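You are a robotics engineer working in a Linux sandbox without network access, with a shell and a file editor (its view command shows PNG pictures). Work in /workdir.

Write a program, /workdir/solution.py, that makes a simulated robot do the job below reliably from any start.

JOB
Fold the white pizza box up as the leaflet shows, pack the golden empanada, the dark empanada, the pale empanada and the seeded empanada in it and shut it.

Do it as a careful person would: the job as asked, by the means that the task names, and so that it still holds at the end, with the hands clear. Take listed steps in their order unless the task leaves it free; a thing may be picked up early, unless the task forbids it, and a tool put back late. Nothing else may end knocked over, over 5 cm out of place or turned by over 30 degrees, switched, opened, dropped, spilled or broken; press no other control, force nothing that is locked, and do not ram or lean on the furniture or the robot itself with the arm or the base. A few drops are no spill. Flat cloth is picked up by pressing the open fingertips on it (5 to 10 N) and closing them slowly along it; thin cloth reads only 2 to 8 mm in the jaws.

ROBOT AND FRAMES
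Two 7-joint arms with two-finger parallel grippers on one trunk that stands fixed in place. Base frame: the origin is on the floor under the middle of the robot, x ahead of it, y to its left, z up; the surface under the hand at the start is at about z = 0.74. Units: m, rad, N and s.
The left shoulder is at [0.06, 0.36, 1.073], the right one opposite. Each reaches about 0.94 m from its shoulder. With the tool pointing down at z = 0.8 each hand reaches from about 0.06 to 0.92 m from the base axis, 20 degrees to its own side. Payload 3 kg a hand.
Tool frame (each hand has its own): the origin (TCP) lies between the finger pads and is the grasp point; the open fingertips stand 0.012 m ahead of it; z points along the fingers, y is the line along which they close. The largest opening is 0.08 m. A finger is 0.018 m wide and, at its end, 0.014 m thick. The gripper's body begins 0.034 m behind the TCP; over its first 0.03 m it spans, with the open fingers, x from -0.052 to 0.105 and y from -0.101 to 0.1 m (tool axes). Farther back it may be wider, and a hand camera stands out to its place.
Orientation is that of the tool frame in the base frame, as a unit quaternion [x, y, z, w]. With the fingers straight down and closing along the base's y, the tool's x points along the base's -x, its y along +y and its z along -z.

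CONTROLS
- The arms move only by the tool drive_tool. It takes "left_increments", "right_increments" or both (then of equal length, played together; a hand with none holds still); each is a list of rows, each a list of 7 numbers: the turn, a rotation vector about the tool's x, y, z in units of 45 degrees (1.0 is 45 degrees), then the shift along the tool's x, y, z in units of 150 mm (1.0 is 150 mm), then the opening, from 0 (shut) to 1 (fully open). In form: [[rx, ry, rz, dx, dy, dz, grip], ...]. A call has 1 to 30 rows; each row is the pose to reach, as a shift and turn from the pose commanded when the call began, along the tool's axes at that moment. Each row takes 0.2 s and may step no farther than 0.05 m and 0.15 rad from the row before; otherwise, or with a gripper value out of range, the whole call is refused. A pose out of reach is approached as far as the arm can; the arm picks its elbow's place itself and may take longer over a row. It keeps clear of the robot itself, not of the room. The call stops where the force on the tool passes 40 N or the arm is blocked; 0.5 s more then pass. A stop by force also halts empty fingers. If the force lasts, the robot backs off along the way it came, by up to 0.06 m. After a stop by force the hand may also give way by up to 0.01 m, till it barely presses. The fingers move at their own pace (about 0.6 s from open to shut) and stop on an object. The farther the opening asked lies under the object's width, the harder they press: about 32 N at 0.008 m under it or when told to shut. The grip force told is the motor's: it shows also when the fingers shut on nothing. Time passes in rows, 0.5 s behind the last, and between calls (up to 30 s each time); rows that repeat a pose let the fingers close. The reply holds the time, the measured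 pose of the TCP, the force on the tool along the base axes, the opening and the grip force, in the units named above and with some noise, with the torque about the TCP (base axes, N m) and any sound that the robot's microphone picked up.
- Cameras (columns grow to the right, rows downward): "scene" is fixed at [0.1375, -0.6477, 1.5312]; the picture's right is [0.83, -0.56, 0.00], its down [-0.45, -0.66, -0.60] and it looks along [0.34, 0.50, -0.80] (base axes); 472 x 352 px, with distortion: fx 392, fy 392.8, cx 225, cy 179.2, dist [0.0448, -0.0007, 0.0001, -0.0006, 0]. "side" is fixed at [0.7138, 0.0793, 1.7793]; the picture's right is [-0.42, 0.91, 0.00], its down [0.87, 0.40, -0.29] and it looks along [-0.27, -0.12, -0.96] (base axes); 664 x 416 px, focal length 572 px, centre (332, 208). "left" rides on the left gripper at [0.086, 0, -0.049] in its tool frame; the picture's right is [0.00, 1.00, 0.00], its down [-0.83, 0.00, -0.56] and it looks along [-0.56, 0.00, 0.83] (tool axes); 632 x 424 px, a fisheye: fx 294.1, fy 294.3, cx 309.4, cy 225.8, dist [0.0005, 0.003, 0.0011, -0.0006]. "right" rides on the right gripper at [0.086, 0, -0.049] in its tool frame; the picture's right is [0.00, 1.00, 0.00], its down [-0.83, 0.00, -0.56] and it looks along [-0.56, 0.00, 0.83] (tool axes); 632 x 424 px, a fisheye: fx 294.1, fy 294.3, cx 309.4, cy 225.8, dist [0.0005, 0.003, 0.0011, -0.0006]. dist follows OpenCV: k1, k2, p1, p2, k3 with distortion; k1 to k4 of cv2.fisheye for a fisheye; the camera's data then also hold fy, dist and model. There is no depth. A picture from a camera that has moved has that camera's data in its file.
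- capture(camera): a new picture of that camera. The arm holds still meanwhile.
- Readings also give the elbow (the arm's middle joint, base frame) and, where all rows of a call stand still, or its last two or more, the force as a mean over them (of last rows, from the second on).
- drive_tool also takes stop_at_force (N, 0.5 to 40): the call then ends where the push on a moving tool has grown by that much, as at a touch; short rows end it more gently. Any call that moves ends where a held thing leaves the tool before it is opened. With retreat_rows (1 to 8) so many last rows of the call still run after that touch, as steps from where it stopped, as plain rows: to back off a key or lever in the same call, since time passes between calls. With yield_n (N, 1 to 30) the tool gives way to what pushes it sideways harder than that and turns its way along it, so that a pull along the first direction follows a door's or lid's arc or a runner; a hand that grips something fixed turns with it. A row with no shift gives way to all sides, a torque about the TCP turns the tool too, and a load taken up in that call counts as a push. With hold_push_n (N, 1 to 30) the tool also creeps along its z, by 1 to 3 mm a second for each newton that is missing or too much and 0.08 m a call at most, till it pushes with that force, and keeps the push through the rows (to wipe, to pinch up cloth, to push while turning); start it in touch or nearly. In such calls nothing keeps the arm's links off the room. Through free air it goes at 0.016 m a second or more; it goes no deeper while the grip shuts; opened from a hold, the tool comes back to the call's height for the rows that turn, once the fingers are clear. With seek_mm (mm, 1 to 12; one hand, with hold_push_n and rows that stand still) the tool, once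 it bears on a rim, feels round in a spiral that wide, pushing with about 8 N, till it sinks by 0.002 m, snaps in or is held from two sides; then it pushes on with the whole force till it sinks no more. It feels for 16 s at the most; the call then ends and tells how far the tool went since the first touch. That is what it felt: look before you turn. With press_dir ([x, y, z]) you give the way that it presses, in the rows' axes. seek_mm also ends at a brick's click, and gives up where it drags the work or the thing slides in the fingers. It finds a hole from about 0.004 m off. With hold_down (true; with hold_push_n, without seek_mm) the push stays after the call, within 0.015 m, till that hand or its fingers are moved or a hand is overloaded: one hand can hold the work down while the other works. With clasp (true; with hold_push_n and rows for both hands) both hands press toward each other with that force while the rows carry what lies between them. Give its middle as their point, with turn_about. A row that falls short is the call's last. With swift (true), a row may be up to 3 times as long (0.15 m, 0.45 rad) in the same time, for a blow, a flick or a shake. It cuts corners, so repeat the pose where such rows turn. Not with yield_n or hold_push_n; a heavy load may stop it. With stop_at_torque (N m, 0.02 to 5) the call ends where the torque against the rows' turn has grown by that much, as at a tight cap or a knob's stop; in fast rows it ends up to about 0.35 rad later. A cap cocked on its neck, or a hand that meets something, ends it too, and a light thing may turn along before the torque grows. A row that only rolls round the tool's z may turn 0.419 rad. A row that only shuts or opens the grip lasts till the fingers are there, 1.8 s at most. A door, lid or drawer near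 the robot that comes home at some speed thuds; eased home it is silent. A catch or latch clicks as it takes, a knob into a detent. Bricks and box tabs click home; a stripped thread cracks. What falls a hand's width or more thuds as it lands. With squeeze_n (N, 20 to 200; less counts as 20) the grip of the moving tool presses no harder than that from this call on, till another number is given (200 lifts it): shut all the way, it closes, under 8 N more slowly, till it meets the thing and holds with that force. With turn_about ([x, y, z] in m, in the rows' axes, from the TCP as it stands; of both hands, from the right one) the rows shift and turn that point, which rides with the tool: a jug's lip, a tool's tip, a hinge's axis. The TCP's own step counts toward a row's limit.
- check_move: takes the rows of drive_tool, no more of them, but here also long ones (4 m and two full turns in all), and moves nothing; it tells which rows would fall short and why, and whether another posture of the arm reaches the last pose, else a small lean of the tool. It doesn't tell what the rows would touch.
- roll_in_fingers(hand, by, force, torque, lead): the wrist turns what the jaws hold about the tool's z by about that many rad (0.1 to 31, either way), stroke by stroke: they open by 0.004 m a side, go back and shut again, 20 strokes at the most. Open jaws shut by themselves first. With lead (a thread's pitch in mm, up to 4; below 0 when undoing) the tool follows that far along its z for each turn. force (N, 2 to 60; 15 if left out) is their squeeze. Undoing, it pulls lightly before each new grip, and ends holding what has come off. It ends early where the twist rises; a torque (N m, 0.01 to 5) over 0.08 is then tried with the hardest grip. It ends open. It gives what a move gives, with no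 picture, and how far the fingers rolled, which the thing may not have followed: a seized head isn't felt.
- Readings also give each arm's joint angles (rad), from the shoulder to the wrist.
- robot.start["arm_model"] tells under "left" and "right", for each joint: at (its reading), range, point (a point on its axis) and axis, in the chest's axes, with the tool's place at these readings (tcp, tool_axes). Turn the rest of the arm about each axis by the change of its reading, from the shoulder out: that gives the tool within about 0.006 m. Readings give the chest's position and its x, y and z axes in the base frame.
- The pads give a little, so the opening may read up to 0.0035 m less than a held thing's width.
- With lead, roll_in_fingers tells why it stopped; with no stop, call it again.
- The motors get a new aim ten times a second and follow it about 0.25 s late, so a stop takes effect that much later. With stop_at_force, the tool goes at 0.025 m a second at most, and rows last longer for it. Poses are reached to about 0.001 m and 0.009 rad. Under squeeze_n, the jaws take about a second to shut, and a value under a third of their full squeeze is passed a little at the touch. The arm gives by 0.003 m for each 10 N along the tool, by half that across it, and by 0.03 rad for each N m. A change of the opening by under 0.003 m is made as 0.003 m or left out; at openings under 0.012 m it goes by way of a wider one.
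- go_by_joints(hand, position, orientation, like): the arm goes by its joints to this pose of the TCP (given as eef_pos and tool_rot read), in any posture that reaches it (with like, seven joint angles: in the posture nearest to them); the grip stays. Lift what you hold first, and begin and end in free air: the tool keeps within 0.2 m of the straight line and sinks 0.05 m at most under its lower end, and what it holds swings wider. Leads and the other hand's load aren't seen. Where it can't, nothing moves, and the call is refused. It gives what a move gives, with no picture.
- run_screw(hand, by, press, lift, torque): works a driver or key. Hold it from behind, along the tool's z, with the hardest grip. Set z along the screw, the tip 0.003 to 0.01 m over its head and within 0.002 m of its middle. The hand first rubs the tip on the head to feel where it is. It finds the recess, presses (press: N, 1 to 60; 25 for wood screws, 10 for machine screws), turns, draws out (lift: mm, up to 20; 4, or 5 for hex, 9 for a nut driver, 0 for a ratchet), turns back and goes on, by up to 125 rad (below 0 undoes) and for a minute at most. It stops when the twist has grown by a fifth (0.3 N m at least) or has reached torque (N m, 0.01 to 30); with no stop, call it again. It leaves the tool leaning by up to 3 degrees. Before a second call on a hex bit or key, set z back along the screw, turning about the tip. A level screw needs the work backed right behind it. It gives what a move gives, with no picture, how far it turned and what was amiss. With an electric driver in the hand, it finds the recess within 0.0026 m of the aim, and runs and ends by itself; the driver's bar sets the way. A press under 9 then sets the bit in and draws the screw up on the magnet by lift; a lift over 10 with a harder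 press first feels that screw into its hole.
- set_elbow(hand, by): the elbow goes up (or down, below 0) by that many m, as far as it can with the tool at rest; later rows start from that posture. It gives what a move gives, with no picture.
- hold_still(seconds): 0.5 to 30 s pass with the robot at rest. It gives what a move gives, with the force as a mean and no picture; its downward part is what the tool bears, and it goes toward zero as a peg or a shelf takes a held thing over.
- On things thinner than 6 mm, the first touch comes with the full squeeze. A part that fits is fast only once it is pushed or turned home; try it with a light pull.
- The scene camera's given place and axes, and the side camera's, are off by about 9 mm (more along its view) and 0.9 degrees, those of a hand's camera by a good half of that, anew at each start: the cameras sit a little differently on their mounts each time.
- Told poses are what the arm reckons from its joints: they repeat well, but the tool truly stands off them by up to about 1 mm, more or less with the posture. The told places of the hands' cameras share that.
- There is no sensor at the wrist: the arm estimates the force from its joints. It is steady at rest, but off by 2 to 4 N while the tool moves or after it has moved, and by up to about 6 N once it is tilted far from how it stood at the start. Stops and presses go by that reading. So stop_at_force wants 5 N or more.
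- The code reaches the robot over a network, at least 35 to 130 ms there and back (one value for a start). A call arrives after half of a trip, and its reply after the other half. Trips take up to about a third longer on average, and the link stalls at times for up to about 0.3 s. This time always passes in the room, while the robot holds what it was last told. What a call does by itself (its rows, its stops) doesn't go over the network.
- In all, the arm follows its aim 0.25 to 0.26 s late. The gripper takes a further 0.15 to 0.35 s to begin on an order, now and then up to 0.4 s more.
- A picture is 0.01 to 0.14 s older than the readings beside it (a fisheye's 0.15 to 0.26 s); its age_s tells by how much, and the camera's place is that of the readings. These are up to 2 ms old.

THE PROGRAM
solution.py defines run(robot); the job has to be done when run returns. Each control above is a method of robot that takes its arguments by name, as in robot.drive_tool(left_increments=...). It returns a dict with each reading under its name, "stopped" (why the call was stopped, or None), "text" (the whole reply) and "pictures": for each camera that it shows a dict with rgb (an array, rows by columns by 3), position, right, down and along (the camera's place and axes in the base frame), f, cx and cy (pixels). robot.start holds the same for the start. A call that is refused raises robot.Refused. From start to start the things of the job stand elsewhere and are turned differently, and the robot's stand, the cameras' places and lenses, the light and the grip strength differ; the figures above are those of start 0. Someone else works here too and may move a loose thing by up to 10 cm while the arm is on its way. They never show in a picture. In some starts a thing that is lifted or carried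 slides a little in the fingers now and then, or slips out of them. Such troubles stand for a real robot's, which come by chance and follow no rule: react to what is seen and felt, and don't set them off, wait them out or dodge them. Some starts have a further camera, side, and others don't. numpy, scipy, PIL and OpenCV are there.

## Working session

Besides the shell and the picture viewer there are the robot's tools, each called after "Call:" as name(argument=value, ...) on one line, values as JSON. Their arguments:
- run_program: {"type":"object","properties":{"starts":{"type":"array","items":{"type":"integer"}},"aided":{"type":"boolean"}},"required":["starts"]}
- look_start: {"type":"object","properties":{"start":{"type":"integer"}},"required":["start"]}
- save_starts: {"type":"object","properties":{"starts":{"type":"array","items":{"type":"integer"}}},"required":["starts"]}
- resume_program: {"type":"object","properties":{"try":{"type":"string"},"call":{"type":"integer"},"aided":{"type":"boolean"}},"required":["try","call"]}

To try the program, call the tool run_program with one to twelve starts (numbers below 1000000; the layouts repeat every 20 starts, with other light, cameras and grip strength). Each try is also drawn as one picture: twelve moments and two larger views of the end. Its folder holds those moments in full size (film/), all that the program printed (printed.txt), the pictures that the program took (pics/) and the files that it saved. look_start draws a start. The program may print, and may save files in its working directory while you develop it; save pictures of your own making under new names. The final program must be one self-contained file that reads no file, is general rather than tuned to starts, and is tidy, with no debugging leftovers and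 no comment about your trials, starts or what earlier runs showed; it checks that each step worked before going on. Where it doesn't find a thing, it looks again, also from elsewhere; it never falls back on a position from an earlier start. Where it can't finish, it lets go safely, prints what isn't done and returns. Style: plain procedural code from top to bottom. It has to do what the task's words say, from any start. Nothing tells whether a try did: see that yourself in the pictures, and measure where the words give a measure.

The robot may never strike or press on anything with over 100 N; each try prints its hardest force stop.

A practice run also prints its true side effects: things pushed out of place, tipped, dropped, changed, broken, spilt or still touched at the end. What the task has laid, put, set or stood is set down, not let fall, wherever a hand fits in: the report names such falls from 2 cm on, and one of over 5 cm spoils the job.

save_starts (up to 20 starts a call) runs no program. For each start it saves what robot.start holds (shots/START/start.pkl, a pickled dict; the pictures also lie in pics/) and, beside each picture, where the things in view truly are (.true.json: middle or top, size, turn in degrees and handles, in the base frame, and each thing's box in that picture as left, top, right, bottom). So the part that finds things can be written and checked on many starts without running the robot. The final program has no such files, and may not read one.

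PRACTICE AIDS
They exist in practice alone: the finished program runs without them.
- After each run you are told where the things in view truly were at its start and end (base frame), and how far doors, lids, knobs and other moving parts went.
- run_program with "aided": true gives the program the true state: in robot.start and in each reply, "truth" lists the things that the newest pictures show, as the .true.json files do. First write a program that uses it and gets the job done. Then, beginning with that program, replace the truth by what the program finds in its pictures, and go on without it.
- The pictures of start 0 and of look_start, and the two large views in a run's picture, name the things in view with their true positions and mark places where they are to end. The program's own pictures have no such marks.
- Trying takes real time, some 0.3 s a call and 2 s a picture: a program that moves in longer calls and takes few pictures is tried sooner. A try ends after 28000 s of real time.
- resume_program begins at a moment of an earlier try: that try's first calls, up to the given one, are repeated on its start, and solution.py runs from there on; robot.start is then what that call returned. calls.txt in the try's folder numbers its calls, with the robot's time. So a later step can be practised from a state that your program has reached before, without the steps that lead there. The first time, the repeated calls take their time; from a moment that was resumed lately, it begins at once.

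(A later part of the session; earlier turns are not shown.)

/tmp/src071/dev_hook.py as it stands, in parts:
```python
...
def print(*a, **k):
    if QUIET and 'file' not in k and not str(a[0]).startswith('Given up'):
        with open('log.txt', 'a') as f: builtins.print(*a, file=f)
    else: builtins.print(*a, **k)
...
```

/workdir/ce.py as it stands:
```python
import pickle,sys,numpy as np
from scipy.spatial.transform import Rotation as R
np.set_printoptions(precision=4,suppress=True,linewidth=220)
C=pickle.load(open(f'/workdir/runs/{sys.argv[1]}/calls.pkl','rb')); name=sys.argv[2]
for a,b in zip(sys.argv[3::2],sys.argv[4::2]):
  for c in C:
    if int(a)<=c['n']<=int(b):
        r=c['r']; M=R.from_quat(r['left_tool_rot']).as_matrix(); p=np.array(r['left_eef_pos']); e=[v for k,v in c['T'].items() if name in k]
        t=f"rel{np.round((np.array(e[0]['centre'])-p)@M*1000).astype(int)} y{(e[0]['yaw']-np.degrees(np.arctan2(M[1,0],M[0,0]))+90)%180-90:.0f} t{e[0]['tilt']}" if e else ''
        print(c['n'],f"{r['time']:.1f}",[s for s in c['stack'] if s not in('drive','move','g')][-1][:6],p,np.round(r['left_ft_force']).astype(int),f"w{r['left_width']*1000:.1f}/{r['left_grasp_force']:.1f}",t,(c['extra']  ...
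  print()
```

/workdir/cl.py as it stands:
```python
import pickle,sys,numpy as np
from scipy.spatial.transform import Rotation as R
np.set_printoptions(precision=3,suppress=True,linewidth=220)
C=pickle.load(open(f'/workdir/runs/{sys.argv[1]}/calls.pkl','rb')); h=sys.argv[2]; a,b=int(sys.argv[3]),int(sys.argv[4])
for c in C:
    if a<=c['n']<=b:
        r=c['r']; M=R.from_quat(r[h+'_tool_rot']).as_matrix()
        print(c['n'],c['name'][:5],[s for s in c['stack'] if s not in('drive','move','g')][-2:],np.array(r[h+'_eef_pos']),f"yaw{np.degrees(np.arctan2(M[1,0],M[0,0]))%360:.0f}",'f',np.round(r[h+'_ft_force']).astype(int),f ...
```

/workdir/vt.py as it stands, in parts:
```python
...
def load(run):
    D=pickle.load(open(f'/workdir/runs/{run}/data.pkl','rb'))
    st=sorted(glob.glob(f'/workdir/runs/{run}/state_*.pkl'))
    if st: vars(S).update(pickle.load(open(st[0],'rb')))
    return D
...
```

```bash
cd /workdir; python3 cl.py 072_start32 left 636 650; python3 cl.py 072_start44 left 616 630; grep -n "" runs/072_start37/log.txt | sed -n 20,75p | cut -c1-220
```

```text
636 drive ['fly', 'reach'] [ 0.517 -0.149  1.024] yaw185 f [2 0 2] w80.2/0.0 q [0.54 0.67 0.32 1.23 0.1  1.51 0.88] e [0.27 0.2  1.27] 
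637 hold_ ['snap', 'wait'] [ 0.517 -0.149  1.024] yaw185 f [2 0 2] w80.2/0.2 q [0.54 0.67 0.32 1.23 0.1  1.51 0.88] e [0.27 0.21 1.27] 
639 drive ['fly', 'reach'] [0.54  0.112 1.002] yaw180 f [0 0 1] w80.2/0.1 q [0.22 0.26 0.22 1.88 0.11 1.36 0.4 ] e [0.21 0.31 1.36] 
640 hold_ ['snap', 'wait'] [0.54  0.112 1.002] yaw180 f [0 0 1] w80.2/0.1 q [0.22 0.26 0.22 1.88 0.11 1.36 0.4 ] e [0.21 0.31 1.36] 
642 drive ['fly', 'reach'] [ 0.496 -0.024  0.891] yaw152 f [0 1 2] w80.2/0.1 q [ 0.42  0.37  0.31  2.1  -0.17  0.7   0.35] e [0.22 0.26 1.34] 
643 hold_ ['snap', 'wait'] [ 0.497 -0.024  0.891] yaw152 f [0 1 2] w80.2/0.1 q [ 0.42  0.36  0.31  2.1  -0.17  0.7   0.35] e [0.22 0.26 1.34] 
645 drive ['fly', 'reach'] [ 0.504 -0.022  0.827] yaw160 f [ 3 -2  1] w0.0/25.6 q [ 0.46  0.5   0.24  2.08 -0.21  0.58  0.5 ] e [0.25 0.24 1.31] 
646 drive ['push_clear', 'lower'] [ 0.504 -0.023  0.787] yaw160 f [ 2 -1  1] w0.0/25.4 q [ 0.48  0.6   0.22  2.06 -0.24  0.52  0.52] e [0.27 0.23 1.29] 
647 drive ['push_clear', 'lower'] [ 0.504 -0.022  0.766] yaw160 f [ 0 -2  0] w0.0/26.0 q [ 0.5   0.64  0.2   2.04 -0.25  0.48  0.53] e [0.28 0.23 1.28] stopped in row 13 (left hand): the force
648 drive ['fly', 'rise'] [ 0.503 -0.022  0.994] yaw160 f [ 2 -1  1] w0.0/25.7 q [ 0.41  0.2   0.31  2.03 -0.07  0.92  0.41] e [0.18 0.28 1.37] 
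649 drive ['fly', 'reach'] [ 0.516 -0.149  1.023] yaw184 f [-1 -2 -1] w80.2/0.1 q [0.54 0.67 0.32 1.24 0.1  1.5  0.88] e [0.27 0.21 1.27] 
650 hold_ ['snap', 'wait'] [ 0.516 -0.148  1.024] yaw184 f [-1 -2 -1] w80.2/0.1 q [0.54 0.66 0.32 1.24 0.1  1.5  0.88] e [0.27 0.21 1.27] 
616 hold_ ['snap', 'wait'] [0.508 0.36  1.002] yaw180 f [ 1  0 -1] w80.1/0.0 q [ 1.78 -1.3  -1.36  2.1  -0.95  1.88  0.82] e [0.2  0.64 1.17] 
618 drive ['fly', 'reach'] [0.534 0.21  1.002] yaw180 f [0 0 1] w80.1/0.1 q [ 2.15 -1.25 -1.44  1.95 -0.9   1.78  1.02] e [0.29 0.56 1.18] 
619 hold_ ['snap', 'wait'] [0.534 0.211 1.002] yaw180 f [0 0 1] w80.1/0.1 q [ 2.15 -1.25 -1.44  1.95 -0.9   1.78  1.02] e [0.29 0.56 1.18] 
621 drive ['fly', 'reach'] [0.5   0.096 0.891] yaw188 f [-1  0  0] w80.1/0.2 q [ 2.29 -1.22 -1.63  2.24 -1.32  1.31  1.48] e [0.32 0.53 1.18] 
622 hold_ ['snap', 'wait'] [0.5   0.096 0.891] yaw188 f [-1  0  0] w80.1/0.0 q [ 2.29 -1.22 -1.63  2.24 -1.32  1.31  1.48] e [0.32 0.53 1.18] 
624 drive ['fly', 'reach'] [0.45  0.084 0.827] yaw188 f [0 0 0] w66.0/0.1 q [ 2.33 -1.25 -1.76  2.35 -1.46  1.21  1.62] e [0.33 0.53 1.16] 
625 hold_ ['snap', 'wait'] [0.45  0.084 0.827] yaw188 f [1 0 0] w66.0/0.1 q [ 2.33 -1.25 -1.76  2.35 -1.46  1.21  1.62] e [0.33 0.53 1.16] 
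627 drive ['pick', 'lower'] [0.45  0.083 0.787] yaw188 f [0 0 0] w66.0/0.0 q [ 2.37 -1.28 -1.85  2.32 -1.54  1.17  1.64] e [0.34 0.52 1.14] 
628 drive ['pick', 'lower'] [0.451 0.083 0.76 ] yaw188 f [-2  1  1] w66.0/0.1 q [ 2.4  -1.31 -1.92  2.3  -1.6   1.13  1.65] e [0.34 0.52 1.13] stopped in row 15 (left hand): the force
629 drive ['fly', 'rise'] [0.45  0.082 0.994] yaw188 f [-1  0  0] w66.0/0.1 q [ 2.22 -1.16 -1.36  2.31 -1.13  1.44  1.53] e [0.3  0.54 1.21] 
630 drive ['fly', 'reach'] [ 0.567 -0.079  1.023] yaw184 f [ 0 -1 -1] w80.1/0.1 q [ 1.14  0.78 -0.8   1.22  0.7   1.7   0.45] e [0.22 0.15 1.26] 
20:[205] fold_ear far back ear 150.442
21:   !215 stopped in row 23 (left hand): the force on the tool passed its limit at 40 N (the readings are from after the stop) ['action', 'g', 'fold_ear']
22:a move of the right hand has stopped in row 23 (left hand): the force on the tool passed its limit at 40 N (the readings are from after the stop); the commanded pose is now the measured one
23:   !217 stopped in row 4 (right hand): the held thing left the tool ['work', 'attempt', 'let_go', 'rise']
24:  232 look [  0.571  -0.216 168.754] exp 45 24 13 sh0.96 nW87 fW74 nF85 fF84 nB86 fB79 err -0.5 1.0 0.0  PICS 4
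25:[232] slide [  0.49  -0.27 180.  ]
26:  246 look [  0.489  -0.27  179.98 ] exp -1 0 0 sh0.95 nW87 fW74 nF85 fF84 nB87 fB79 err -0.1 0.8 0.2 
27:[246] fold_front
28:   !291 heard: click, click ['attempt', 'g', 'fold_front']
29:  312 look [  0.49   -0.269 179.859] exp 1 0 0 sh0.72 nW90 fW62 F90 T63 I126 nF90 fF111 nB86 fB66 err -0.5 0.6 0.1 fW=89 T=82 I=97 fF=90 fB=80
30:[312] slide [  0.54  -0.07 154.  ]
31:  326 look [  0.539  -0.071 153.684] exp -1 -1 0 sh0.78 nW91 fW62 F90 T81 I98 nF90 fF90 nB87 fB66 err -0.7 -0.3 0.2 fW=89 fB=80
32:[326] fold_up near wing 157.522
33:  354 look [  0.54   -0.071 153.83 ] exp 1 0 -0 sh0.77 nW91 fW58 F90 T81 I98 nG92 nF90 fF90 nB86 fB66 err -0.1 -0.2 0.1 fW=89 fB=80
34:[354] fold_up far wing 157.522
35:  383 look [  0.541  -0.073 153.698] exp 2 -1 0 sh0.78 nW91 fW57 F90 T81 I98 nG92 fG92 nF90 fF90 nB86 fB66 err -0.1 -0.0 0.1 fW=89 fB=80
36:[383] slide [  0.5   -0.08 184.  ]
37:  397 look [  0.5    -0.081 183.832] exp -0 -1 0 sh0.73 nW91 fW57 F90 T81 I98 nG92 fG93 nF90 fF90 nB87 fB66 err -0.4 0.0 0.2 fW=89 fB=80
38:[397] fold_up flap 125.664
39:  427 look [  0.502  -0.084 183.735] exp 2 -3 0 sh0.75 nW91 fW57 F90 T81 I98 Fl75 nG92 fG92 nF90 fF90 nB86 fB66 err 0.0 0.1 0.2 fW=89 fB=80
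40:[427] lift_lid
41:   !476 right hand OOR: row 12 (row 12: the arm would meet the other arm; short by 0.01 m and 0.035 rad) ['view_from', 'fly', 'reach']
42:   !487 right hand OOR: row 1 (row 1: joint 3, 7 at its end (1 is at the shoulder); short by 0.012 m and 0.035 rad) ['view_from', 'fly', 'reach']
43:   !489 right hand OOR: row 1 (row 1: joint 3, 7 at its end (1 is at the shoulder); short by 0.029 m and 0.07 rad) ['view_from', 'fly', 'reach']
```

```bash
cd /workdir; cat > /tmp/e.py <<'E'
import pickle,glob,numpy as np
np.set_printoptions(precision=2,suppress=True,linewidth=220)
for d in sorted(glob.glob('/workdir/runs/07[12]*')):
    C=pickle.load(open(d+'/calls.pkl','rb'))
    out=[]
    for i,c in enumerate(C):
        if c['name']=='hold_still' and c['stack'][-2]=='fold_ear':
            p=C[i-1]['r']; h='left' if len(C[i-1]['kw'].get('right_increments',[]))>0 else 'right'
            q=C[i-2]['r']
            out.append(f"{h[0]}{np.round(q[h+'_ft_force']).astype(int)}>{np.round(p[h+'_ft_force']).astype(int)}")
    print(d[-11:],' '.join(out).replace('  ',' ').replace('[ ','['))
E
python3 /tmp/e.py; ls runs/072_start37 runs/072_start37/film; sed -n 212,218p runs/072_start37/calls.txt | cut -c1-200
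```

```text
071_start20 r[-2 0 19]>[-2 0 19] l[-2 0 17]>[-1 1 17] r[-2 1 21]>[-1 1 19] l[-2 4 19]>[0 -2 15]
071_start21 
071_start26 r[-4 2 22]>[-4 2 24] l[-7 4 19]>[-4 0 20] r[-4 0 24]>[-4 0 24] l[-5 1 20]>[-5 1 21]
071_start29 r[-4 3 20]>[-3 3 20] l[-6 4 17]>[-3 0 16] r[-3 4 23]>[-3 6 22] l[-5 2 16]>[-1 0 16]
071_start31 r[-7 3 18]>[-7 3 19] l[-5 3 18]>[-4 2 18] r[-5 1 18]>[-5 1 18] l[-3 1 17]>[-3 1 16]
071_start32 r[-4 3 20]>[-5 3 24] l[-6 4 20]>[-5 1 19] r[-1 2 22]>[-1 3 22] l[-4 4 18]>[-2 1 20]
071_start33 r[-5 3 19]>[-6 2 20] l[-6 2 19]>[-5 2 18] r[-4 1 20]>[-4 2 20] l[-6 3 21]>[-6 2 21]
071_start34 r[-6 2 18]>[-6 2 18] l[-5 4 21]>[-4 2 20] r[-4 3 19]>[-4 3 20] l[-6 5 22]>[-5 3 20]
071_start35 r[-7 3 22]>[-7 4 22] l[-3 2 18]>[-3 2 18] r[-5 2 24]>[-5 3 22] l[-4 3 18]>[-4 2 18]
071_start36 r[-5 -1 21]>[-5 0 22] l[-4 4 19]>[-4 4 20] r[-3 2 22]>[-2 2 21] l[-5 4 16]>[-2 0 15]
071_start37 r[-5 -3 19]>[-4 -3 19] l[-6 5 22]>[-5 3 23] r[-5 -1 19]>[-5 0 20] l[-5 3 16]>[-3 1 14]
071_start38 r[-5 3 21]>[-5 3 21] l[-5 2 19]>[-4 2 18] r[-2 3 22]>[-3 5 24] l[-3 1 18]>[-4 -1 16]
072_start21 r[-6 1 18]>[-6 0 19] l[-4 4 18]>[-4 3 19] r[-5 0 19]>[-6 0 22] l[-6 5 19]>[-4 0 19]
072_start32 r[-3 3 22]>[0 5 21] l[-3 -3 20]>[-2 -3 19] r[-3 4 23]>[-3 6 24] l[-4 3 18]>[-2 0 16]
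072_start34 r[-7 3 20]>[-6 3 19] l[-6 5 21]>[-4 3 21] r[-5 2 19]>[-4 2 18] l[-5 4 20]>[-4 3 20]
072_start36 r[-7 0 23]>[-7 0 22] l[-5 4 19]>[-3 2 18] r[-4 -1 20]>[-3 0 20] l[-6 3 22]>[-4 1 20]
072_start37 r[-5 -2 20]>[-5 -1 21] l[-6 4 18]>[-3 2 17] r[-4 0 18]>[-4 0 18]
072_start42 r[-3 1 17]>[-4 1 18] l[-3 4 18]>[-3 0 17] r[-4 2 22]>[-2 4 22] l[-3 4 17]>[-2 3 18]
072_start43 r[-6 2 19]>[-5 2 18] l[1 0 20]>[0 1 20] r[-5 2 20]>[-5 4 19] l[-1 4 16]>[0 -1 15]
072_start44 r[-6 6 20]>[-6 6 20] l[-5 4 19]>[-2 0 16] r[-4 5 23]>[-4 6 24] l[-6 5 20]>[-6 4 20]
072_start45 r[-4 0 20]>[-5 0 20] l[-4 2 18]>[-3 1 17] r[-6 0 20]>[-5 2 21] l[-5 5 17]>[-3 4 18]
072_start47 r[-5 1 22]>[-6 1 22] l[-4 4 19]>[-1 2 18] r[-3 2 25]>[-3 2 25] l[-4 4 20]>[-2 2 19]
072_start48 r[-3 1 21]>[-4 1 21] l[-2 4 20]>[-2 5 20] r[-2 0 21]>[-1 1 21] l[-3 5 18]>[-2 2 17]
072_start59 r[-4 0 19]>[-3 0 19] l[-2 -1 19]>[-2 -1 19] r[-2 1 20]>[-1 2 18] l[-4 4 19]>[-3 3 18]
runs/072_start37:
calls.pkl
calls.txt
data.pkl
film
film.png
log.txt
pics
printed.txt
solution.py
state_116.pkl
state_130.pkl
state_156.pkl
state_179.pkl
state_205.pkl
state_232.pkl
state_246.pkl
state_312.pkl
state_326.pkl
state_354.pkl
state_383.pkl
state_397.pkl
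state_41.pkl
state_427.pkl
state_58.pkl
state_87.pkl

runs/072_start37/film:
00_0s.png
01_34s.png
02_60s.png
03_106s.png
04_160s.png
05_225s.png
06_283s.png
07_403s.png
08_557s.png
09_733s.png
10_814s.png
11_948s.png
212 428.6 s capture
213 431.1 s drive_tool
214 432.5 s drive_tool
215 438.2 s drive_tool
216 439.9 s drive_tool
217 441.1 s drive_tool
218 441.9 s drive_tool
```

```bash
cd /workdir; grep -n "pick\|put\|emp \|slipped\|!" runs/072_start43/log.txt | sed -n 1,60p | cut -c1-170 | tail -42
```

```text
22:   !267 heard: click, click ['attempt', 'g', 'fold_front']
39:      emp 
40:      emp dark0.77 pale0.77 gold0.72 seed0.71
41:[466] pick [  0.692   0.372 336.   ]
42:[480] put [-0.045  0.037  0.   ] -180.0
44:      emp gold0.74[-45  40   0]
45:      emp dark0.78 pale0.78 seed0.71
46:[492] pick [  0.647   0.303 328.   ]
47:   !506 stopped in row 2 (left hand): the held thing left the tool ['pack', 'g', 'pick', 'rise']
48:[507] put [  0.045   0.037 180.   ] -180.0
49:the empanada has slipped out
51:      emp gold0.75[-45  40   0]
52:      emp dark0.78 pale0.77 seed0.71
53:[519] pick [  0.638   0.303 328.   ]
54:[533] put [  0.045   0.037 180.   ] -180.0
56:      emp dark0.88[  44   38 -180] gold0.74[-38  38 -16]
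57:      emp pale0.78 seed0.72
58:[545] pick [  0.794   0.292 320.   ] [[  0.746   0.229 312.   ]]
59:   !559 stopped in row 2 (left hand): the held thing left the tool ['pack', 'g', 'pick', 'rise']
60:[560] put [-0.045 -0.031  0.   ] -180.0
61:the empanada has slipped out
63:      emp dark0.88[  46   38 -180] gold0.74[-39  38 -16]
64:      emp pale0.78 seed0.71
65:[572] pick [  0.788   0.292 324.   ] [[  0.746   0.229 312.   ]]
66:   !585 stopped in row 2 (left hand): the held thing left the tool ['pack', 'g', 'pick', 'rise']
67:[586] put [-0.045 -0.031  0.   ] -180.0
68:the empanada has slipped out
70:      emp dark0.88[  44   38 -180] gold0.75[-38  38 -16]
71:      emp pale0.76 seed0.71
72:[598] pick [  0.791   0.288 320.   ] [[  0.742   0.232 328.   ]]
75:      emp dark0.88[  46   38 -180] gold0.74[-44  40   0]
76:      emp pale0.78 seed0.72
77:[613] pick [  0.805   0.286 320.   ] [[  0.746   0.229 312.   ]]
78:[627] put [-0.045 -0.031  0.   ] -180.0
80:      emp dark0.88[  44   38 -180] pale0.81[-44 -30  -4] gold0.74[-46  40   4]
81:      emp seed0.72
82:[639] pick [  0.746   0.229 312.   ] []
83:   !651 stopped in row 1 (left hand): the held thing left the tool ['pick', 'close_softly', 'narrow', 'grip']
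84:[659] put [  0.045  -0.031 180.   ] -180.0
86:      emp dark0.88[  44   38 -180] seed0.83[ 41 -29 172] pale0.80[-47 -29   4] gold0.73[-46  40   4]
87:      emp 
92:   !720 right hand OOR: row 1 ['work', 'work', 'attempt', 'let_go', 'park']
```

```bash
cd /workdir; python3 ce.py 072_start43 dark 498 508 525 540; python3 ce.py 072_start43 pale 551 561 577 587 619 632;  python3 ce.py 072_start43 seed 646 662
```

```text
499 973.1 lower [0.6509 0.3007 0.8012] [2 2 2] w65.9/0.1 rel[ 2  1 34] y2 t0 
500 976.8 lower [0.65   0.3013 0.7711] [2 0 0] w65.9/0.0 rel[1 1 4] y2 t0 
501 977.8 grip [0.65   0.3013 0.7711] [2 0 0] w60.1/0.1 rel[1 1 4] y2 t0 
502 978.9 grip [0.65   0.3013 0.7711] [2 1 0] w55.0/0.0 rel[1 1 4] y2 t0 
503 980.2 grip [0.65   0.3013 0.7711] [2 1 0] w51.1/0.0 rel[1 1 4] y2 t0 
504 981.6 grip [0.65   0.3013 0.7711] [2 0 0] w48.0/3.5 rel[1 0 4] y2 t0 
505 982.8 wait [0.65   0.3013 0.7711] [2 1 0] w48.0/3.0 rel[1 0 4] y2 t0 
506 984.0 rise [0.6498 0.3009 0.8272] [ 2 -1  2] w47.2/0.0 rel[10 -5 60] y2 t0 stopped in row 2 (le
507 984.9 rise [0.65   0.3009 0.827 ] [ 2 -1  2] w47.2/0.0 rel[10 -5 60] y2 t0 
508 986.1 wait [0.65   0.3009 0.8271] [ 2 -1  2] w47.2/0.0 rel[10 -5 60] y2 t0 

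526 1012.9 lower [0.6395 0.3012 0.8012] [1 1 2] w65.9/0.0 rel[ 1  1 34] y2 t0 
527 1016.5 lower [0.64   0.3011 0.7713] [1 0 1] w65.9/0.1 rel[2 1 4] y2 t0 
528 1017.8 grip [0.64   0.3011 0.7713] [1 0 1] w60.1/0.1 rel[2 1 4] y2 t0 
529 1019.0 grip [0.64   0.3011 0.7713] [1 0 1] w55.0/0.0 rel[2 1 4] y2 t0 
530 1020.4 grip [0.64   0.3011 0.7713] [1 0 1] w51.1/0.0 rel[2 1 4] y2 t0 
531 1021.7 grip [0.6401 0.3011 0.7713] [1 0 2] w48.0/3.2 rel[1 0 4] y2 t0 
532 1023.0 wait [0.6401 0.3011 0.7713] [1 0 2] w48.0/3.1 rel[1 0 4] y2 t0 
533 1024.0 rise [0.6395 0.3013 0.8268] [2 0 0] w48.0/3.6 rel[2 0 4] y2 t0 
534 1026.7 reach [0.4467 0.0732 0.8271] [2 0 1] w48.0/3.0 rel[2 0 4] y2 t0 
535 1029.3 reach [ 0.4606 -0.1224  0.8268] [ 4  0 -2] w48.0/3.1 rel[2 0 4] y2 t0 
536 1032.6 put [ 0.4598 -0.1234  0.7621] [0 1 0] w48.0/3.6 rel[2 0 4] y2 t0 
537 1033.8 grip [ 0.4599 -0.1234  0.7619] [1 1 1] w55.8/0.1 rel[2 0 6] y2 t0 
538 1034.9 rise [ 0.4605 -0.1228  0.8268] [0 0 2] w55.8/0.1 rel[ 3 -1 71] y2 t0 
539 1036.5 rise [ 0.4601 -0.1233  0.9923] [ 4  0 -1] w55.8/0.0 rel[  2   0 236] y2 t0 
540 1038.4 reach [ 0.5643 -0.0784  1.022 ] [2 1 2] w80.0/0.0 rel[  0 -38 288] y2 t0 

552 1055.0 lower [0.7947 0.292  0.8011] [2 1 0] w65.9/0.1 rel[ 3  0 34] y4 t0 
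553 1058.7 lower [0.7947 0.2926 0.7712] [2 2 3] w65.9/0.1 rel[2 0 4] y4 t0 
554 1059.9 grip [0.7946 0.2925 0.7711] [2 2 3] w60.1/0.0 rel[2 0 4] y4 t0 
555 1061.0 grip [0.7946 0.2925 0.7711] [2 2 3] w55.0/0.0 rel[2 0 4] y4 t0 
556 1062.3 grip [0.7946 0.2925 0.7711] [2 2 3] w51.1/0.0 rel[2 0 4] y4 t0 
557 1063.7 grip [0.7947 0.2925 0.7712] [2 2 3] w48.0/4.1 rel[2 0 4] y4 t0 
558 1064.9 wait [0.7947 0.2925 0.7712] [2 2 3] w48.0/3.4 rel[2 0 4] y4 t0 
559 1066.1 rise [0.794  0.2922 0.8266] [2 0 2] w46.8/0.0 rel[ 7 -3 60] y7 t0 stopped in row 2 (le
560 1066.9 rise [0.7942 0.2921 0.8267] [3 0 1] w46.8/0.1 rel[ 7 -3 60] y7 t0 
561 1068.2 wait [0.7942 0.2921 0.8267] [3 0 1] w46.8/0.2 rel[ 7 -3 60] y7 t0 

577 1093.8 wait [0.7852 0.2942 0.8271] [2 0 0] w60.1/0.1 rel[-2  1 60] y-5 t0 
579 1095.1 lower [0.7853 0.2936 0.8003] [2 1 2] w60.1/0.0 rel[-1  1 33] y-5 t0 
580 1098.8 lower [0.7849 0.2941 0.7712] [2 0 0] w60.1/0.1 rel[-2  1  4] y-5 t0 
581 1100.0 grip [0.7849 0.2942 0.7713] [2 0 0] w55.0/0.0 rel[-2  1  4] y-5 t0 
582 1101.4 grip [0.7849 0.2942 0.7713] [2 0 0] w51.1/0.0 rel[-2  1  4] y-5 t0 
583 1102.7 grip [0.7849 0.2941 0.7713] [2 0 0] w48.0/4.3 rel[-2  1  4] y-5 t0 
584 1104.0 wait [0.7849 0.2941 0.7713] [2 0 0] w48.0/3.6 rel[-2  1  4] y-5 t0 
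585 1105.1 rise [0.7847 0.2934 0.8267] [1 0 1] w46.8/0.1 rel[-5 -1 60] y-8 t0 stopped in row 2 (le
586 1106.0 rise [0.7847 0.2934 0.8267] [2 0 0] w46.8/0.1 rel[-5 -1 60] y-8 t0 
587 1107.2 wait [0.7847 0.2934 0.8267] [2 0 0] w46.8/0.1 rel[-5 -1 60] y-8 t0 

620 1161.8 lower [0.8037 0.2883 0.8014] [1 0 1] w65.5/0.1 rel[ 0  0 34] y-2 t0 
621 1165.4 lower [0.8036 0.2875 0.7709] [2 0 2] w65.5/0.1 rel[0 1 4] y-2 t0 
622 1166.4 grip [0.8036 0.2875 0.771 ] [2 0 2] w59.7/0.1 rel[0 1 4] y-2 t0 
623 1167.8 grip [0.8036 0.2875 0.771 ] [2 0 2] w55.8/0.0 rel[0 1 4] y-2 t0 
624 1169.0 grip [0.8036 0.2875 0.771 ] [2 0 2] w50.7/0.0 rel[0 1 4] y-2 t0 
625 1170.4 grip [0.8037 0.2875 0.7711] [2 0 2] w48.0/4.2 rel[0 1 4] y-2 t0 
626 1171.6 wait [0.8037 0.2875 0.7711] [2 0 2] w48.0/3.9 rel[0 1 4] y-2 t0 
627 1172.8 rise [0.8032 0.2884 0.8275] [2 1 0] w48.0/3.9 rel[0 0 5] y-2 t0 
628 1178.0 reach [0.5352 0.0798 0.8274] [ 2 -1  0] w48.0/3.5 rel[1 1 4] y-2 t0 
629 1179.8 reach [ 0.5442 -0.0488  0.8275] [2 3 0] w48.0/4.6 rel[1 0 5] y-2 t0 
630 1183.1 put [ 0.5447 -0.0489  0.7615] [2 1 0] w48.0/4.1 rel[1 0 5] y-2 t0 
631 1184.4 grip [ 0.5447 -0.049   0.7616] [2 0 1] w55.8/0.2 rel[1 0 6] y-2 t0 
632 1185.4 rise [ 0.545  -0.0493  0.8276] [2 1 0] w55.8/0.1 rel[ 0 -1 72] y-2 t0 

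646 1209.4 lower [0.7427 0.2326 0.8016] [2 1 1] w65.9/0.1 rel[-2 -1 35] y-7 t0 
647 1213.0 lower [0.7419 0.2321 0.771 ] [ 2 -2  0] w65.9/0.0 rel[-2  0  4] y-7 t0 
648 1214.1 grip [0.7421 0.2323 0.7713] [ 1 -3  1] w59.7/0.0 rel[-2  0  4] y-7 t0 
649 1215.4 grip [0.7421 0.2323 0.7713] [ 1 -3  1] w55.8/0.1 rel[-2  0  4] y-7 t0 
650 1216.5 grip [0.7421 0.2323 0.7713] [ 1 -3  1] w50.7/0.0 rel[-2  1  4] y-6 t0 
651 1217.9 grip [0.7422 0.2322 0.7715] [ 2 -3  1] w42.1/19.1 rel[-2  1  4] y-6 t0 stopped in row 1 (le
652 1218.8 grip [0.7422 0.2322 0.7715] [ 1 -3  1] w46.4/0.1 rel[-2  1  4] y-6 t0 
653 1220.0 wait [0.7422 0.2322 0.7715] [ 1 -3  1] w46.4/0.2 rel[-2  1  4] y-6 t0 
654 1221.2 wait [0.7422 0.2322 0.7715] [ 1 -3  1] w46.4/0.5 rel[-2  1  4] y-6 t0 
655 1222.6 grip [0.7422 0.2322 0.7715] [ 1 -3  1] w49.5/0.1 rel[-2  1  4] y-6 t0 
656 1223.9 grip [0.742  0.2324 0.7703] [ 2 -1  1] w45.6/1.3 rel[-2  1  3] y-6 t0 
657 1225.2 wait [0.7421 0.2324 0.7703] [ 2 -1  1] w46.0/0.9 rel[-2  1  3] y-6 t0 
658 1226.4 wait [0.7421 0.2324 0.7703] [ 2 -1  1] w46.0/1.4 rel[-2  1  3] y-6 t0 
659 1227.5 rise [0.7412 0.2324 0.8263] [ 2  1 -1] w46.0/0.9 rel[-2  1  3] y-6 t0 
660 1230.9 reach [0.4455 0.073  0.8264] [2 2 1] w45.6/2.0 rel[-1  0  3] y-6 t0 
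661 1232.8 reach [ 0.4546 -0.0555  0.8265] [3 0 0] w45.6/0.7 rel[-1  0  4] y-6 t0 
662 1236.0 put [ 0.4553 -0.056   0.7611] [1 1 0] w45.6/0.5 rel[-2  0  3] y-6 t0 
```

```bash
cd /workdir; grep -c "slipped" runs/0[67]*/log.txt | grep -v ":0"; for s in 32 44; do grep -n "pick\|put\|emp \|slipped\|!" runs/072_start$s/log.txt | cut -c1-150 | sed -n 2,32p; echo; done
```

```text
runs/072_start32/log.txt:1
runs/072_start43/log.txt:3
runs/072_start44/log.txt:2
16:   !165 stopped in row 4 (left hand): the held thing left the tool ['action', 'g', 'fold_ear']
19:   !192 stopped in row 5 (right hand): the held thing left the tool ['action', 'g', 'fold_ear']
20:   !201 right hand OOR: row 1 ['work', 'work', 'attempt', 'let_go', 'park']
25:   !237 stopped in row 4 (left hand): the held thing left the tool ['action', 'g', 'fold_ear']
32:   !334 heard: click, click ['attempt', 'g', 'fold_front']
47:   !520 right hand OOR: row 1 ['work', 'work', 'attempt', 'let_go', 'park']
50:      emp 
51:      emp dark0.79 pale0.76 seed0.71 gold0.71
52:[536] pick [  0.459   0.188 328.   ]
53:[550] put [-0.045  0.037  0.   ] -180.0
55:      emp gold0.73[-43  39   0]
56:      emp dark0.78 pale0.76 seed0.72
57:[562] pick [  0.411   0.122 324.   ]
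58:[576] put [  0.045   0.037 180.   ] -180.0
60:      emp dark0.90[  43   38 -184] gold0.74[-38  38 -16]
61:      emp pale0.76 seed0.71
62:[588] pick [  0.552   0.107 332.   ] [[  0.5     0.048 328.   ]]
63:[602] put [-0.045 -0.031  0.   ] -180.0
65:      emp dark0.89[  43   38 -184] pale0.76[-45 -27   4] seed0.73[-38  38 -16]
66:      emp seed0.71
67:[614] pick [  0.5     0.048 328.   ] []
68:[628] put [  0.045  -0.031 180.   ] -180.0
69:   !629 stopped in row 6 (left hand): the held thing left the tool ['put', 'fly', 'reach']
70:the empanada has slipped out
72:      emp dark0.89[  43   38 -184] pale0.78[-45 -27   4] gold0.73[-43  39   0]
73:      emp seed0.89
74:[641] pick [  0.452   0.    332.   ] []
75:   !647 stopped in row 13 (left hand): the force on the tool changed by as much as was asked; the commanded pose now lies on the row's line, as far
78:      emp dark0.89[  43   38 -184] pale0.78[-45 -27   4] gold0.74[-43  39   0]
79:      emp seed0.88
80:[654] pick [  0.452   0.    332.   ] []

24:   !289 heard: click, click ['attempt', 'g', 'fold_front']
41:      emp 
42:      emp dark0.78 pale0.78 seed0.74 gold0.72
43:[480] pick [ 0.382  0.363 84.   ]
44:[494] put [-0.045  0.037  0.   ] 0.0
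46:      emp gold0.72[-40  38 -12]
47:      emp dark0.79 pale0.77 seed0.75
48:[506] pick [ 0.463  0.346 76.   ]
49:   !520 stopped in row 2 (left hand): the held thing left the tool ['pack', 'g', 'pick', 'rise']
50:[521] put [  0.045   0.037 180.   ] 0.0
51:the empanada has slipped out
53:      emp seed0.72[-40  38 -12]
54:      emp dark0.78 pale0.77 seed0.75
55:[533] pick [ 0.463  0.346 76.   ]
56:[547] put [  0.045   0.037 180.   ] 0.0
57:   !548 stopped in row 14 (left hand): the held thing left the tool ['put', 'fly', 'reach']
58:the empanada has slipped out
60:      emp gold0.73[-40  38 -12]
61:      emp pale0.77 seed0.75
62:[560] pick [ 0.421  0.481 84.   ] [[ 0.496  0.456 80.   ]]
63:[574] put [  0.045   0.037 180.   ] 0.0
65:      emp pale0.82[  45   37 -180] gold0.73[-40  38 -12]
66:      emp seed0.75
67:[586] pick [ 0.496  0.456 80.   ] []
68:[600] put [-0.045 -0.031  0.   ] 0.0
69:   !607 left hand OOR: row 2 (row 2: joint 1 at its end (1 is at the shoulder); short by 0.004 m and 0.035 rad) ['view_from', 'fly', 'reach']
70:   !609 left hand OOR: row 1 (row 1: joint 1 at its end (1 is at the shoulder); short by 0.013 m and 0.105 rad) ['view_from', 'fly', 'reach']
71:   !611 left hand OOR: row 1 (row 1: joint 1 at its end (1 is at the shoulder); short by 0.013 m and 0.105 rad) ['view_from', 'fly', 'reach']
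73:      emp pale0.78[  47   37 -176] seed0.75[-45 -28   4] seed0.71[-48  39   8]
74:      emp 
75:      emp dark0.91
```

```bash
cd /workdir; python3 ce.py 072_start32 seed 622 632; python3 ce.py 072_start44 dark 516 521 543 550; cat runs/072_start32/printed.txt | tail -5; python3 - <<'E'
import pickle,numpy as np
for run,n,k in (('072_start32',(628,629,630,632,640),'seed'),('072_start44',(547,548,549,552,619),'dark')):
    C=pickle.load(open(f'/workdir/runs/{run}/calls.pkl','rb'))
    for c in C:
        if c['n'] in n: print(run,c['n'],c['r']['left_eef_pos'],[v for kk,v in c['T'].items() if k in kk],c['extra'],len(c['kw'].get('left_increments',[])))
E
```

```text
622 1150.6 lower [0.5022 0.0461 0.771 ] [ 1 -1  1] w66.1/0.0 rel[-1 -1  4] y-9 t0 
623 1151.6 grip [0.5022 0.0461 0.771 ] [ 1 -1  1] w60.0/0.0 rel[-1 -1  4] y-9 t0 
624 1152.8 grip [0.5022 0.0461 0.771 ] [ 1 -1  1] w55.9/0.0 rel[-1 -1  4] y-9 t0 
625 1153.8 grip [0.5022 0.0461 0.771 ] [ 1 -1  1] w50.9/0.0 rel[0 1 4] y-8 t0 
626 1155.0 grip [0.5022 0.0461 0.771 ] [ 1 -1  1] w48.3/4.4 rel[0 1 4] y-8 t0 
627 1156.2 wait [0.5022 0.0461 0.771 ] [ 1 -1  1] w48.3/4.2 rel[-1  0  4] y-8 t0 
628 1157.2 rise [0.5013 0.0464 0.8264] [ 1 -3 -1] w48.3/4.9 rel[0 1 3] y-8 t0 
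629 1159.0 reach [0.4273 0.0143 0.8271] [ 0 -2  0] w47.1/0.2 rel[-28 -15  74] y-23 t0 stopped in row 6 (le
630 1160.6 reach [0.3986 0.0024 0.8268] [ 1 -2 -1] w47.1/0.1 rel[-54 -10  74] y-33 t0 
631 1161.8 wait [0.3987 0.0024 0.8268] [ 1 -2 -1] w47.1/0.1 rel[-54 -10  74] y-33 t0 
632 1162.9 wait [0.3987 0.0024 0.8268] [ 1 -2 -1] w47.1/0.2 rel[-54 -10  74] y-33 t0 

516 1005.1 grip [0.463  0.3462 0.7717] [-1 -1  0] w55.9/0.0 rel[-1  0  5] y-0 t0 
517 1006.3 grip [0.463  0.3462 0.7717] [-1 -1  0] w51.0/0.1 rel[-1  0  5] y-0 t0 
518 1007.6 grip [0.463  0.3462 0.7718] [-1 -1  0] w47.9/2.1 rel[-1  0  5] y-0 t0 
519 1008.9 wait [0.463  0.3462 0.7718] [-1 -1  0] w47.9/2.1 rel[-1  0  5] y-0 t0 
520 1010.1 rise [0.4631 0.3466 0.8268] [-1  0  1] w46.9/0.0 rel[-2  0 60] y-0 t0 stopped in row 2 (le
521 1011.0 rise [0.4631 0.3466 0.827 ] [-1  1  0] w46.9/0.0 rel[-2  0 60] y-0 t0 

543 1046.8 grip [0.4632 0.3463 0.7709] [ 0 -1 -1] w55.9/0.1 rel[-1  0  4] y-0 t0 
544 1047.8 grip [0.4632 0.3463 0.7709] [ 0 -1 -1] w51.0/0.0 rel[-1  0  4] y-0 t0 
545 1049.1 grip [0.4632 0.3463 0.7709] [ 0 -1 -1] w47.9/2.5 rel[-1  0  4] y0 t0 
546 1050.3 wait [0.4632 0.3463 0.7709] [ 0 -1 -1] w47.9/2.1 rel[-1  0  4] y-0 t0 
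547 1051.3 rise [0.4631 0.3463 0.8264] [0 0 0] w47.9/2.5 rel[-1  0  3] y0 t0 
548 1054.5 reach [0.4493 0.0732 0.826 ] [0 0 0] w46.9/0.0 rel[  1 -10  73] y3 t0 stopped in row 14 (l
549 1055.3 reach [0.4494 0.073  0.8272] [ 0  1 -1] w46.9/0.0 rel[  1 -11  74] y3 t0 
550 1056.5 wait [0.4494 0.073  0.8272] [ 0  1 -1] w46.9/0.1 rel[  1 -11  74] y3 t0 

Given up, as the empanadas do not get into the box. Not done: packing, shutting the lid.
072_start32 628 [0.5013, 0.0464, 0.8264] [{'name': 'seeded empanada', 'centre': [0.502, 0.047, 0.823], 'size': [0.088, 0.05, 0.026], 'yaw': -40.0, 'tilt': 0, 'foot_top_z': [0.809, 0.836]}] [] 2
072_start32 629 [0.4273, 0.0143, 0.8271] [{'name': 'seeded empanada', 'centre': [0.453, -0.003, 0.753], 'size': [0.088, 0.05, 0.026], 'yaw': -29.0, 'tilt': 0, 'foot_top_z': [0.74, 0.766]}] ['stopped in row 6 (left hand): the held thing left the tool; the commanded pose is now the measured one'] 10
072_start32 630 [0.3986, 0.0024, 0.8268] [{'name': 'seeded empanada', 'centre': [0.453, -0.003, 0.753], 'size': [0.088, 0.05, 0.026], 'yaw': -29.0, 'tilt': 0, 'foot_top_z': [0.74, 0.766]}] [] 5
072_start32 632 [0.3987, 0.0024, 0.8268] [{'name': 'seeded empanada', 'centre': [0.453, -0.003, 0.753], 'size': [0.088, 0.05, 0.026], 'yaw': -29.0, 'tilt': 0, 'foot_top_z': [0.74, 0.766]}] [] 0
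072_start32 640 [0.5398, 0.1119, 1.0023] [{'name': 'seeded empanada', 'centre': [0.453, -0.003, 0.753], 'size': [0.088, 0.05, 0.026], 'yaw': -29.0, 'tilt': 0, 'foot_top_z': [0.74, 0.766]}] [] 0
072_start44 547 [0.4631, 0.3463, 0.8264] [{'name': 'dark empanada', 'centre': [0.463, 0.345, 0.823], 'size': [0.088, 0.05, 0.026], 'yaw': 76.0, 'tilt': 0, 'foot_top_z': [0.81, 0.836]}] [] 2
072_start44 548 [0.4493, 0.0732, 0.826] [{'name': 'dark empanada', 'centre': [0.449, 0.084, 0.753], 'size': [0.088, 0.05, 0.026], 'yaw': 7.0, 'tilt': 0, 'foot_top_z': [0.74, 0.766]}] ['stopped in row 14 (left hand): the held thing left the tool; the commanded pose is now the measured one'] 14
072_start44 549 [0.4494, 0.073, 0.8272] [{'name': 'dark empanada', 'centre': [0.449, 0.084, 0.753], 'size': [0.088, 0.05, 0.026], 'yaw': 7.0, 'tilt': 0, 'foot_top_z': [0.74, 0.766]}] [] 1
072_start44 552 [0.4494, 0.073, 0.8272] [{'name': 'dark empanada', 'centre': [0.449, 0.084, 0.753], 'size': [0.088, 0.05, 0.026], 'yaw': 7.0, 'tilt': 0, 'foot_top_z': [0.74, 0.766]}] [] 0
072_start44 619 [0.5339, 0.2107, 1.0021] [{'name': 'dark empanada', 'centre': [0.449, 0.084, 0.753], 'size': [0.088, 0.05, 0.026], 'yaw': 7.0, 'tilt': 0, 'foot_top_z': [0.74, 0.766]}] [] 0
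```

```bash
cd /workdir; diff src071/i_pack.py src/i_pack.py | grep '^<' | cut -c1-170; diff src071/b_move.py src/b_move.py; for d in runs/06[4-9]* runs/07*; do echo -n "$(basename $d):$(grep -c '\] put' $d/log.txt 2>/dev/null) "; done
```

```text
< FOOTPRINT = np.array([(0.0435 * np.cos(a), 0.047 * np.sin(a) - 0.022, 0) for a in np.linspace(0, np.pi, 9)]
<                      + [(x, -0.022, 0) for x in (-0.022, 0, 0.022)] + [(0, 0, 0)]
<                      + [(x, y, 0) for x in (-0.009, 0.009) for y in (-0.04, 0.04)])
<     return CARD if np.all(np.abs(in_box(place)[:2]) < PANELS['floor'].outline.max(0)[:2]) else 0
<         narrow(opening)
< def carry(pose):
<     for _ in range(3):
<         if not holds():
<             raise Trouble('the empanada has slipped out')
<         with suppress(Trouble):
<             return fly('left', pose, CARRY)
<     raise Trouble('the empanada does not get to the box')
< 
< 
<     found = [empanada for empanada in found if np.linalg.norm(empanada.place[:2] - place[:2]) < extent]
< def pick(place):
<     flip = min((0, 180), key=lambda flip: abs(wrap(place[2] + flip - heading(place[:2] - SHOULDER['left']) - 138)))
<     yaw = place[2] + flip
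<     fly('left', over(place, CARRY, yaw, 0.066), CARRY)
<     move('left', over(place, ground(place) + 0.035, yaw))
<     move('left', over(place, ground(place) + 0.005, yaw), stop_at_force=6)
<         carry(over(stop, CARRY, yaw))
<     """The empanadas outside the box, sought from over these places, in the order in which they are to be packed."""
<                  if ground(empanada.place) != CARD and empanada.score > 0.6]
<             return sorted(found, key=lambda empanada: KINDS.index(kind_of(empanada)))
<     for _ in range(10):
<         loose = find_loose([board] + (elsewhere if len(packed) < len(KINDS) else []))
<             if len(packed) < len(KINDS):
<             put(slot, pick(loose[0].place))
<             if holds():
<                 drive({'left': [over(tool('left')[0], CARD + 0.0065, heading(tool('left')[1][:, 0]))]}, stop_at_force=6)
<             grip('left', 0.058)
84,87c84,88
<     """Move the hands through their poses; None in a pose keeps that part. Returns why it stopped, if it did."""
<     rows = fill_in(paths, step)
<     for first in range(0, len(next(iter(rows.values()))), 30):
<         part = {hand: poses[first:first + 30] for hand, poses in rows.items()}
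---
>     """Move the hands through their poses; None in a pose keeps that part. Returns why it stopped, if it did.
> 
>     A call also ends where card that lay loose between the pads comes off them; then the move goes on."""
>     for _ in range(40):
>         rows = fill_in(paths, step)
89c90
<             hand + '_increments': [increment(S.aim[hand], pose) for pose in poses] for hand, poses in part.items()})
---
>             hand + '_increments': [increment(S.aim[hand], pose) for pose in poses[:30]] for hand, poses in rows.items()})
91,96c92,100
<         for hand, poses in part.items():
<             short = S.reply['stopped'] or hand + ' hand out of reach' in S.reply['text']
<             S.aim[hand] = (*tool(hand), poses[-1][2]) if short else poses[-1]
<         if S.reply['stopped']:
<             return S.reply['stopped']
<     return None
---
>         stopped = S.reply['stopped']
>         for hand, poses in rows.items():
>             last, short = poses[:30][-1], stopped or hand + ' hand out of reach' in S.reply['text']
>             S.aim[hand] = (*tool(hand), last[2]) if short else last
>         loose = re.search(r'row (\d+).*left the tool', stopped or '')
>         paths = {hand: poses[int(loose[1]) - 1 if loose else 30:] for hand, poses in rows.items()}
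>         if stopped and not loose or not any(paths.values()):
>             break
>     return stopped
102,110c106
<         raise Trouble(f'the {hand} hand was stopped: {stopped}')
< 
< 
< def follow(hand, poses):
<     """A move with card lying loose between the pads: where it comes off one, the call ends, and the move goes on."""
<     while poses and (stopped := drive({hand: poses})):
<         if 'left the tool' not in stopped:
<             raise Trouble(f'the {hand} hand was stopped: {stopped}')
<         poses = poses[1 + np.argmin([np.linalg.norm(pose[0] - tool(hand)[0]) for pose in poses]):]
---
>         raise Trouble(f'a move of the {hand} hand has {stopped}')
064_start2: 064_start3: 065_start4: 065_start5: 065_start6: 065_start7: 065_start8: 065_start9: 066_start10:4 066_start11:0 066_start12:4 066_start13:0 066_start19:4 066_start4:4 066_start5:4 066_start6:4 066_start7:4 066_start8:4 067_start11:0 067_start13:0 067_start14:0 067_start15:0 067_start5:0 067_start7:0 068_start13:0 068_start14:0 068_start15:0 068_start5:0 069_start13:0 069_start14:0 069_start15:0 069_start5:0 070_start4: 071_start20:4 071_start21:0 071_start26:4 071_start29:4 071_start31:4 071_start32:0 071_start33:4 071_start34:4 071_start35:4 071_start36:4 071_start37:0 071_start38:4 072_start21:4 072_start32:4 072_start34:4 072_start36:4 072_start37:0 072_start42:4 072_start43:7 072_start44:5 072_start45:4 072_start47:4 072_start48:4 072_start59:4 
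```

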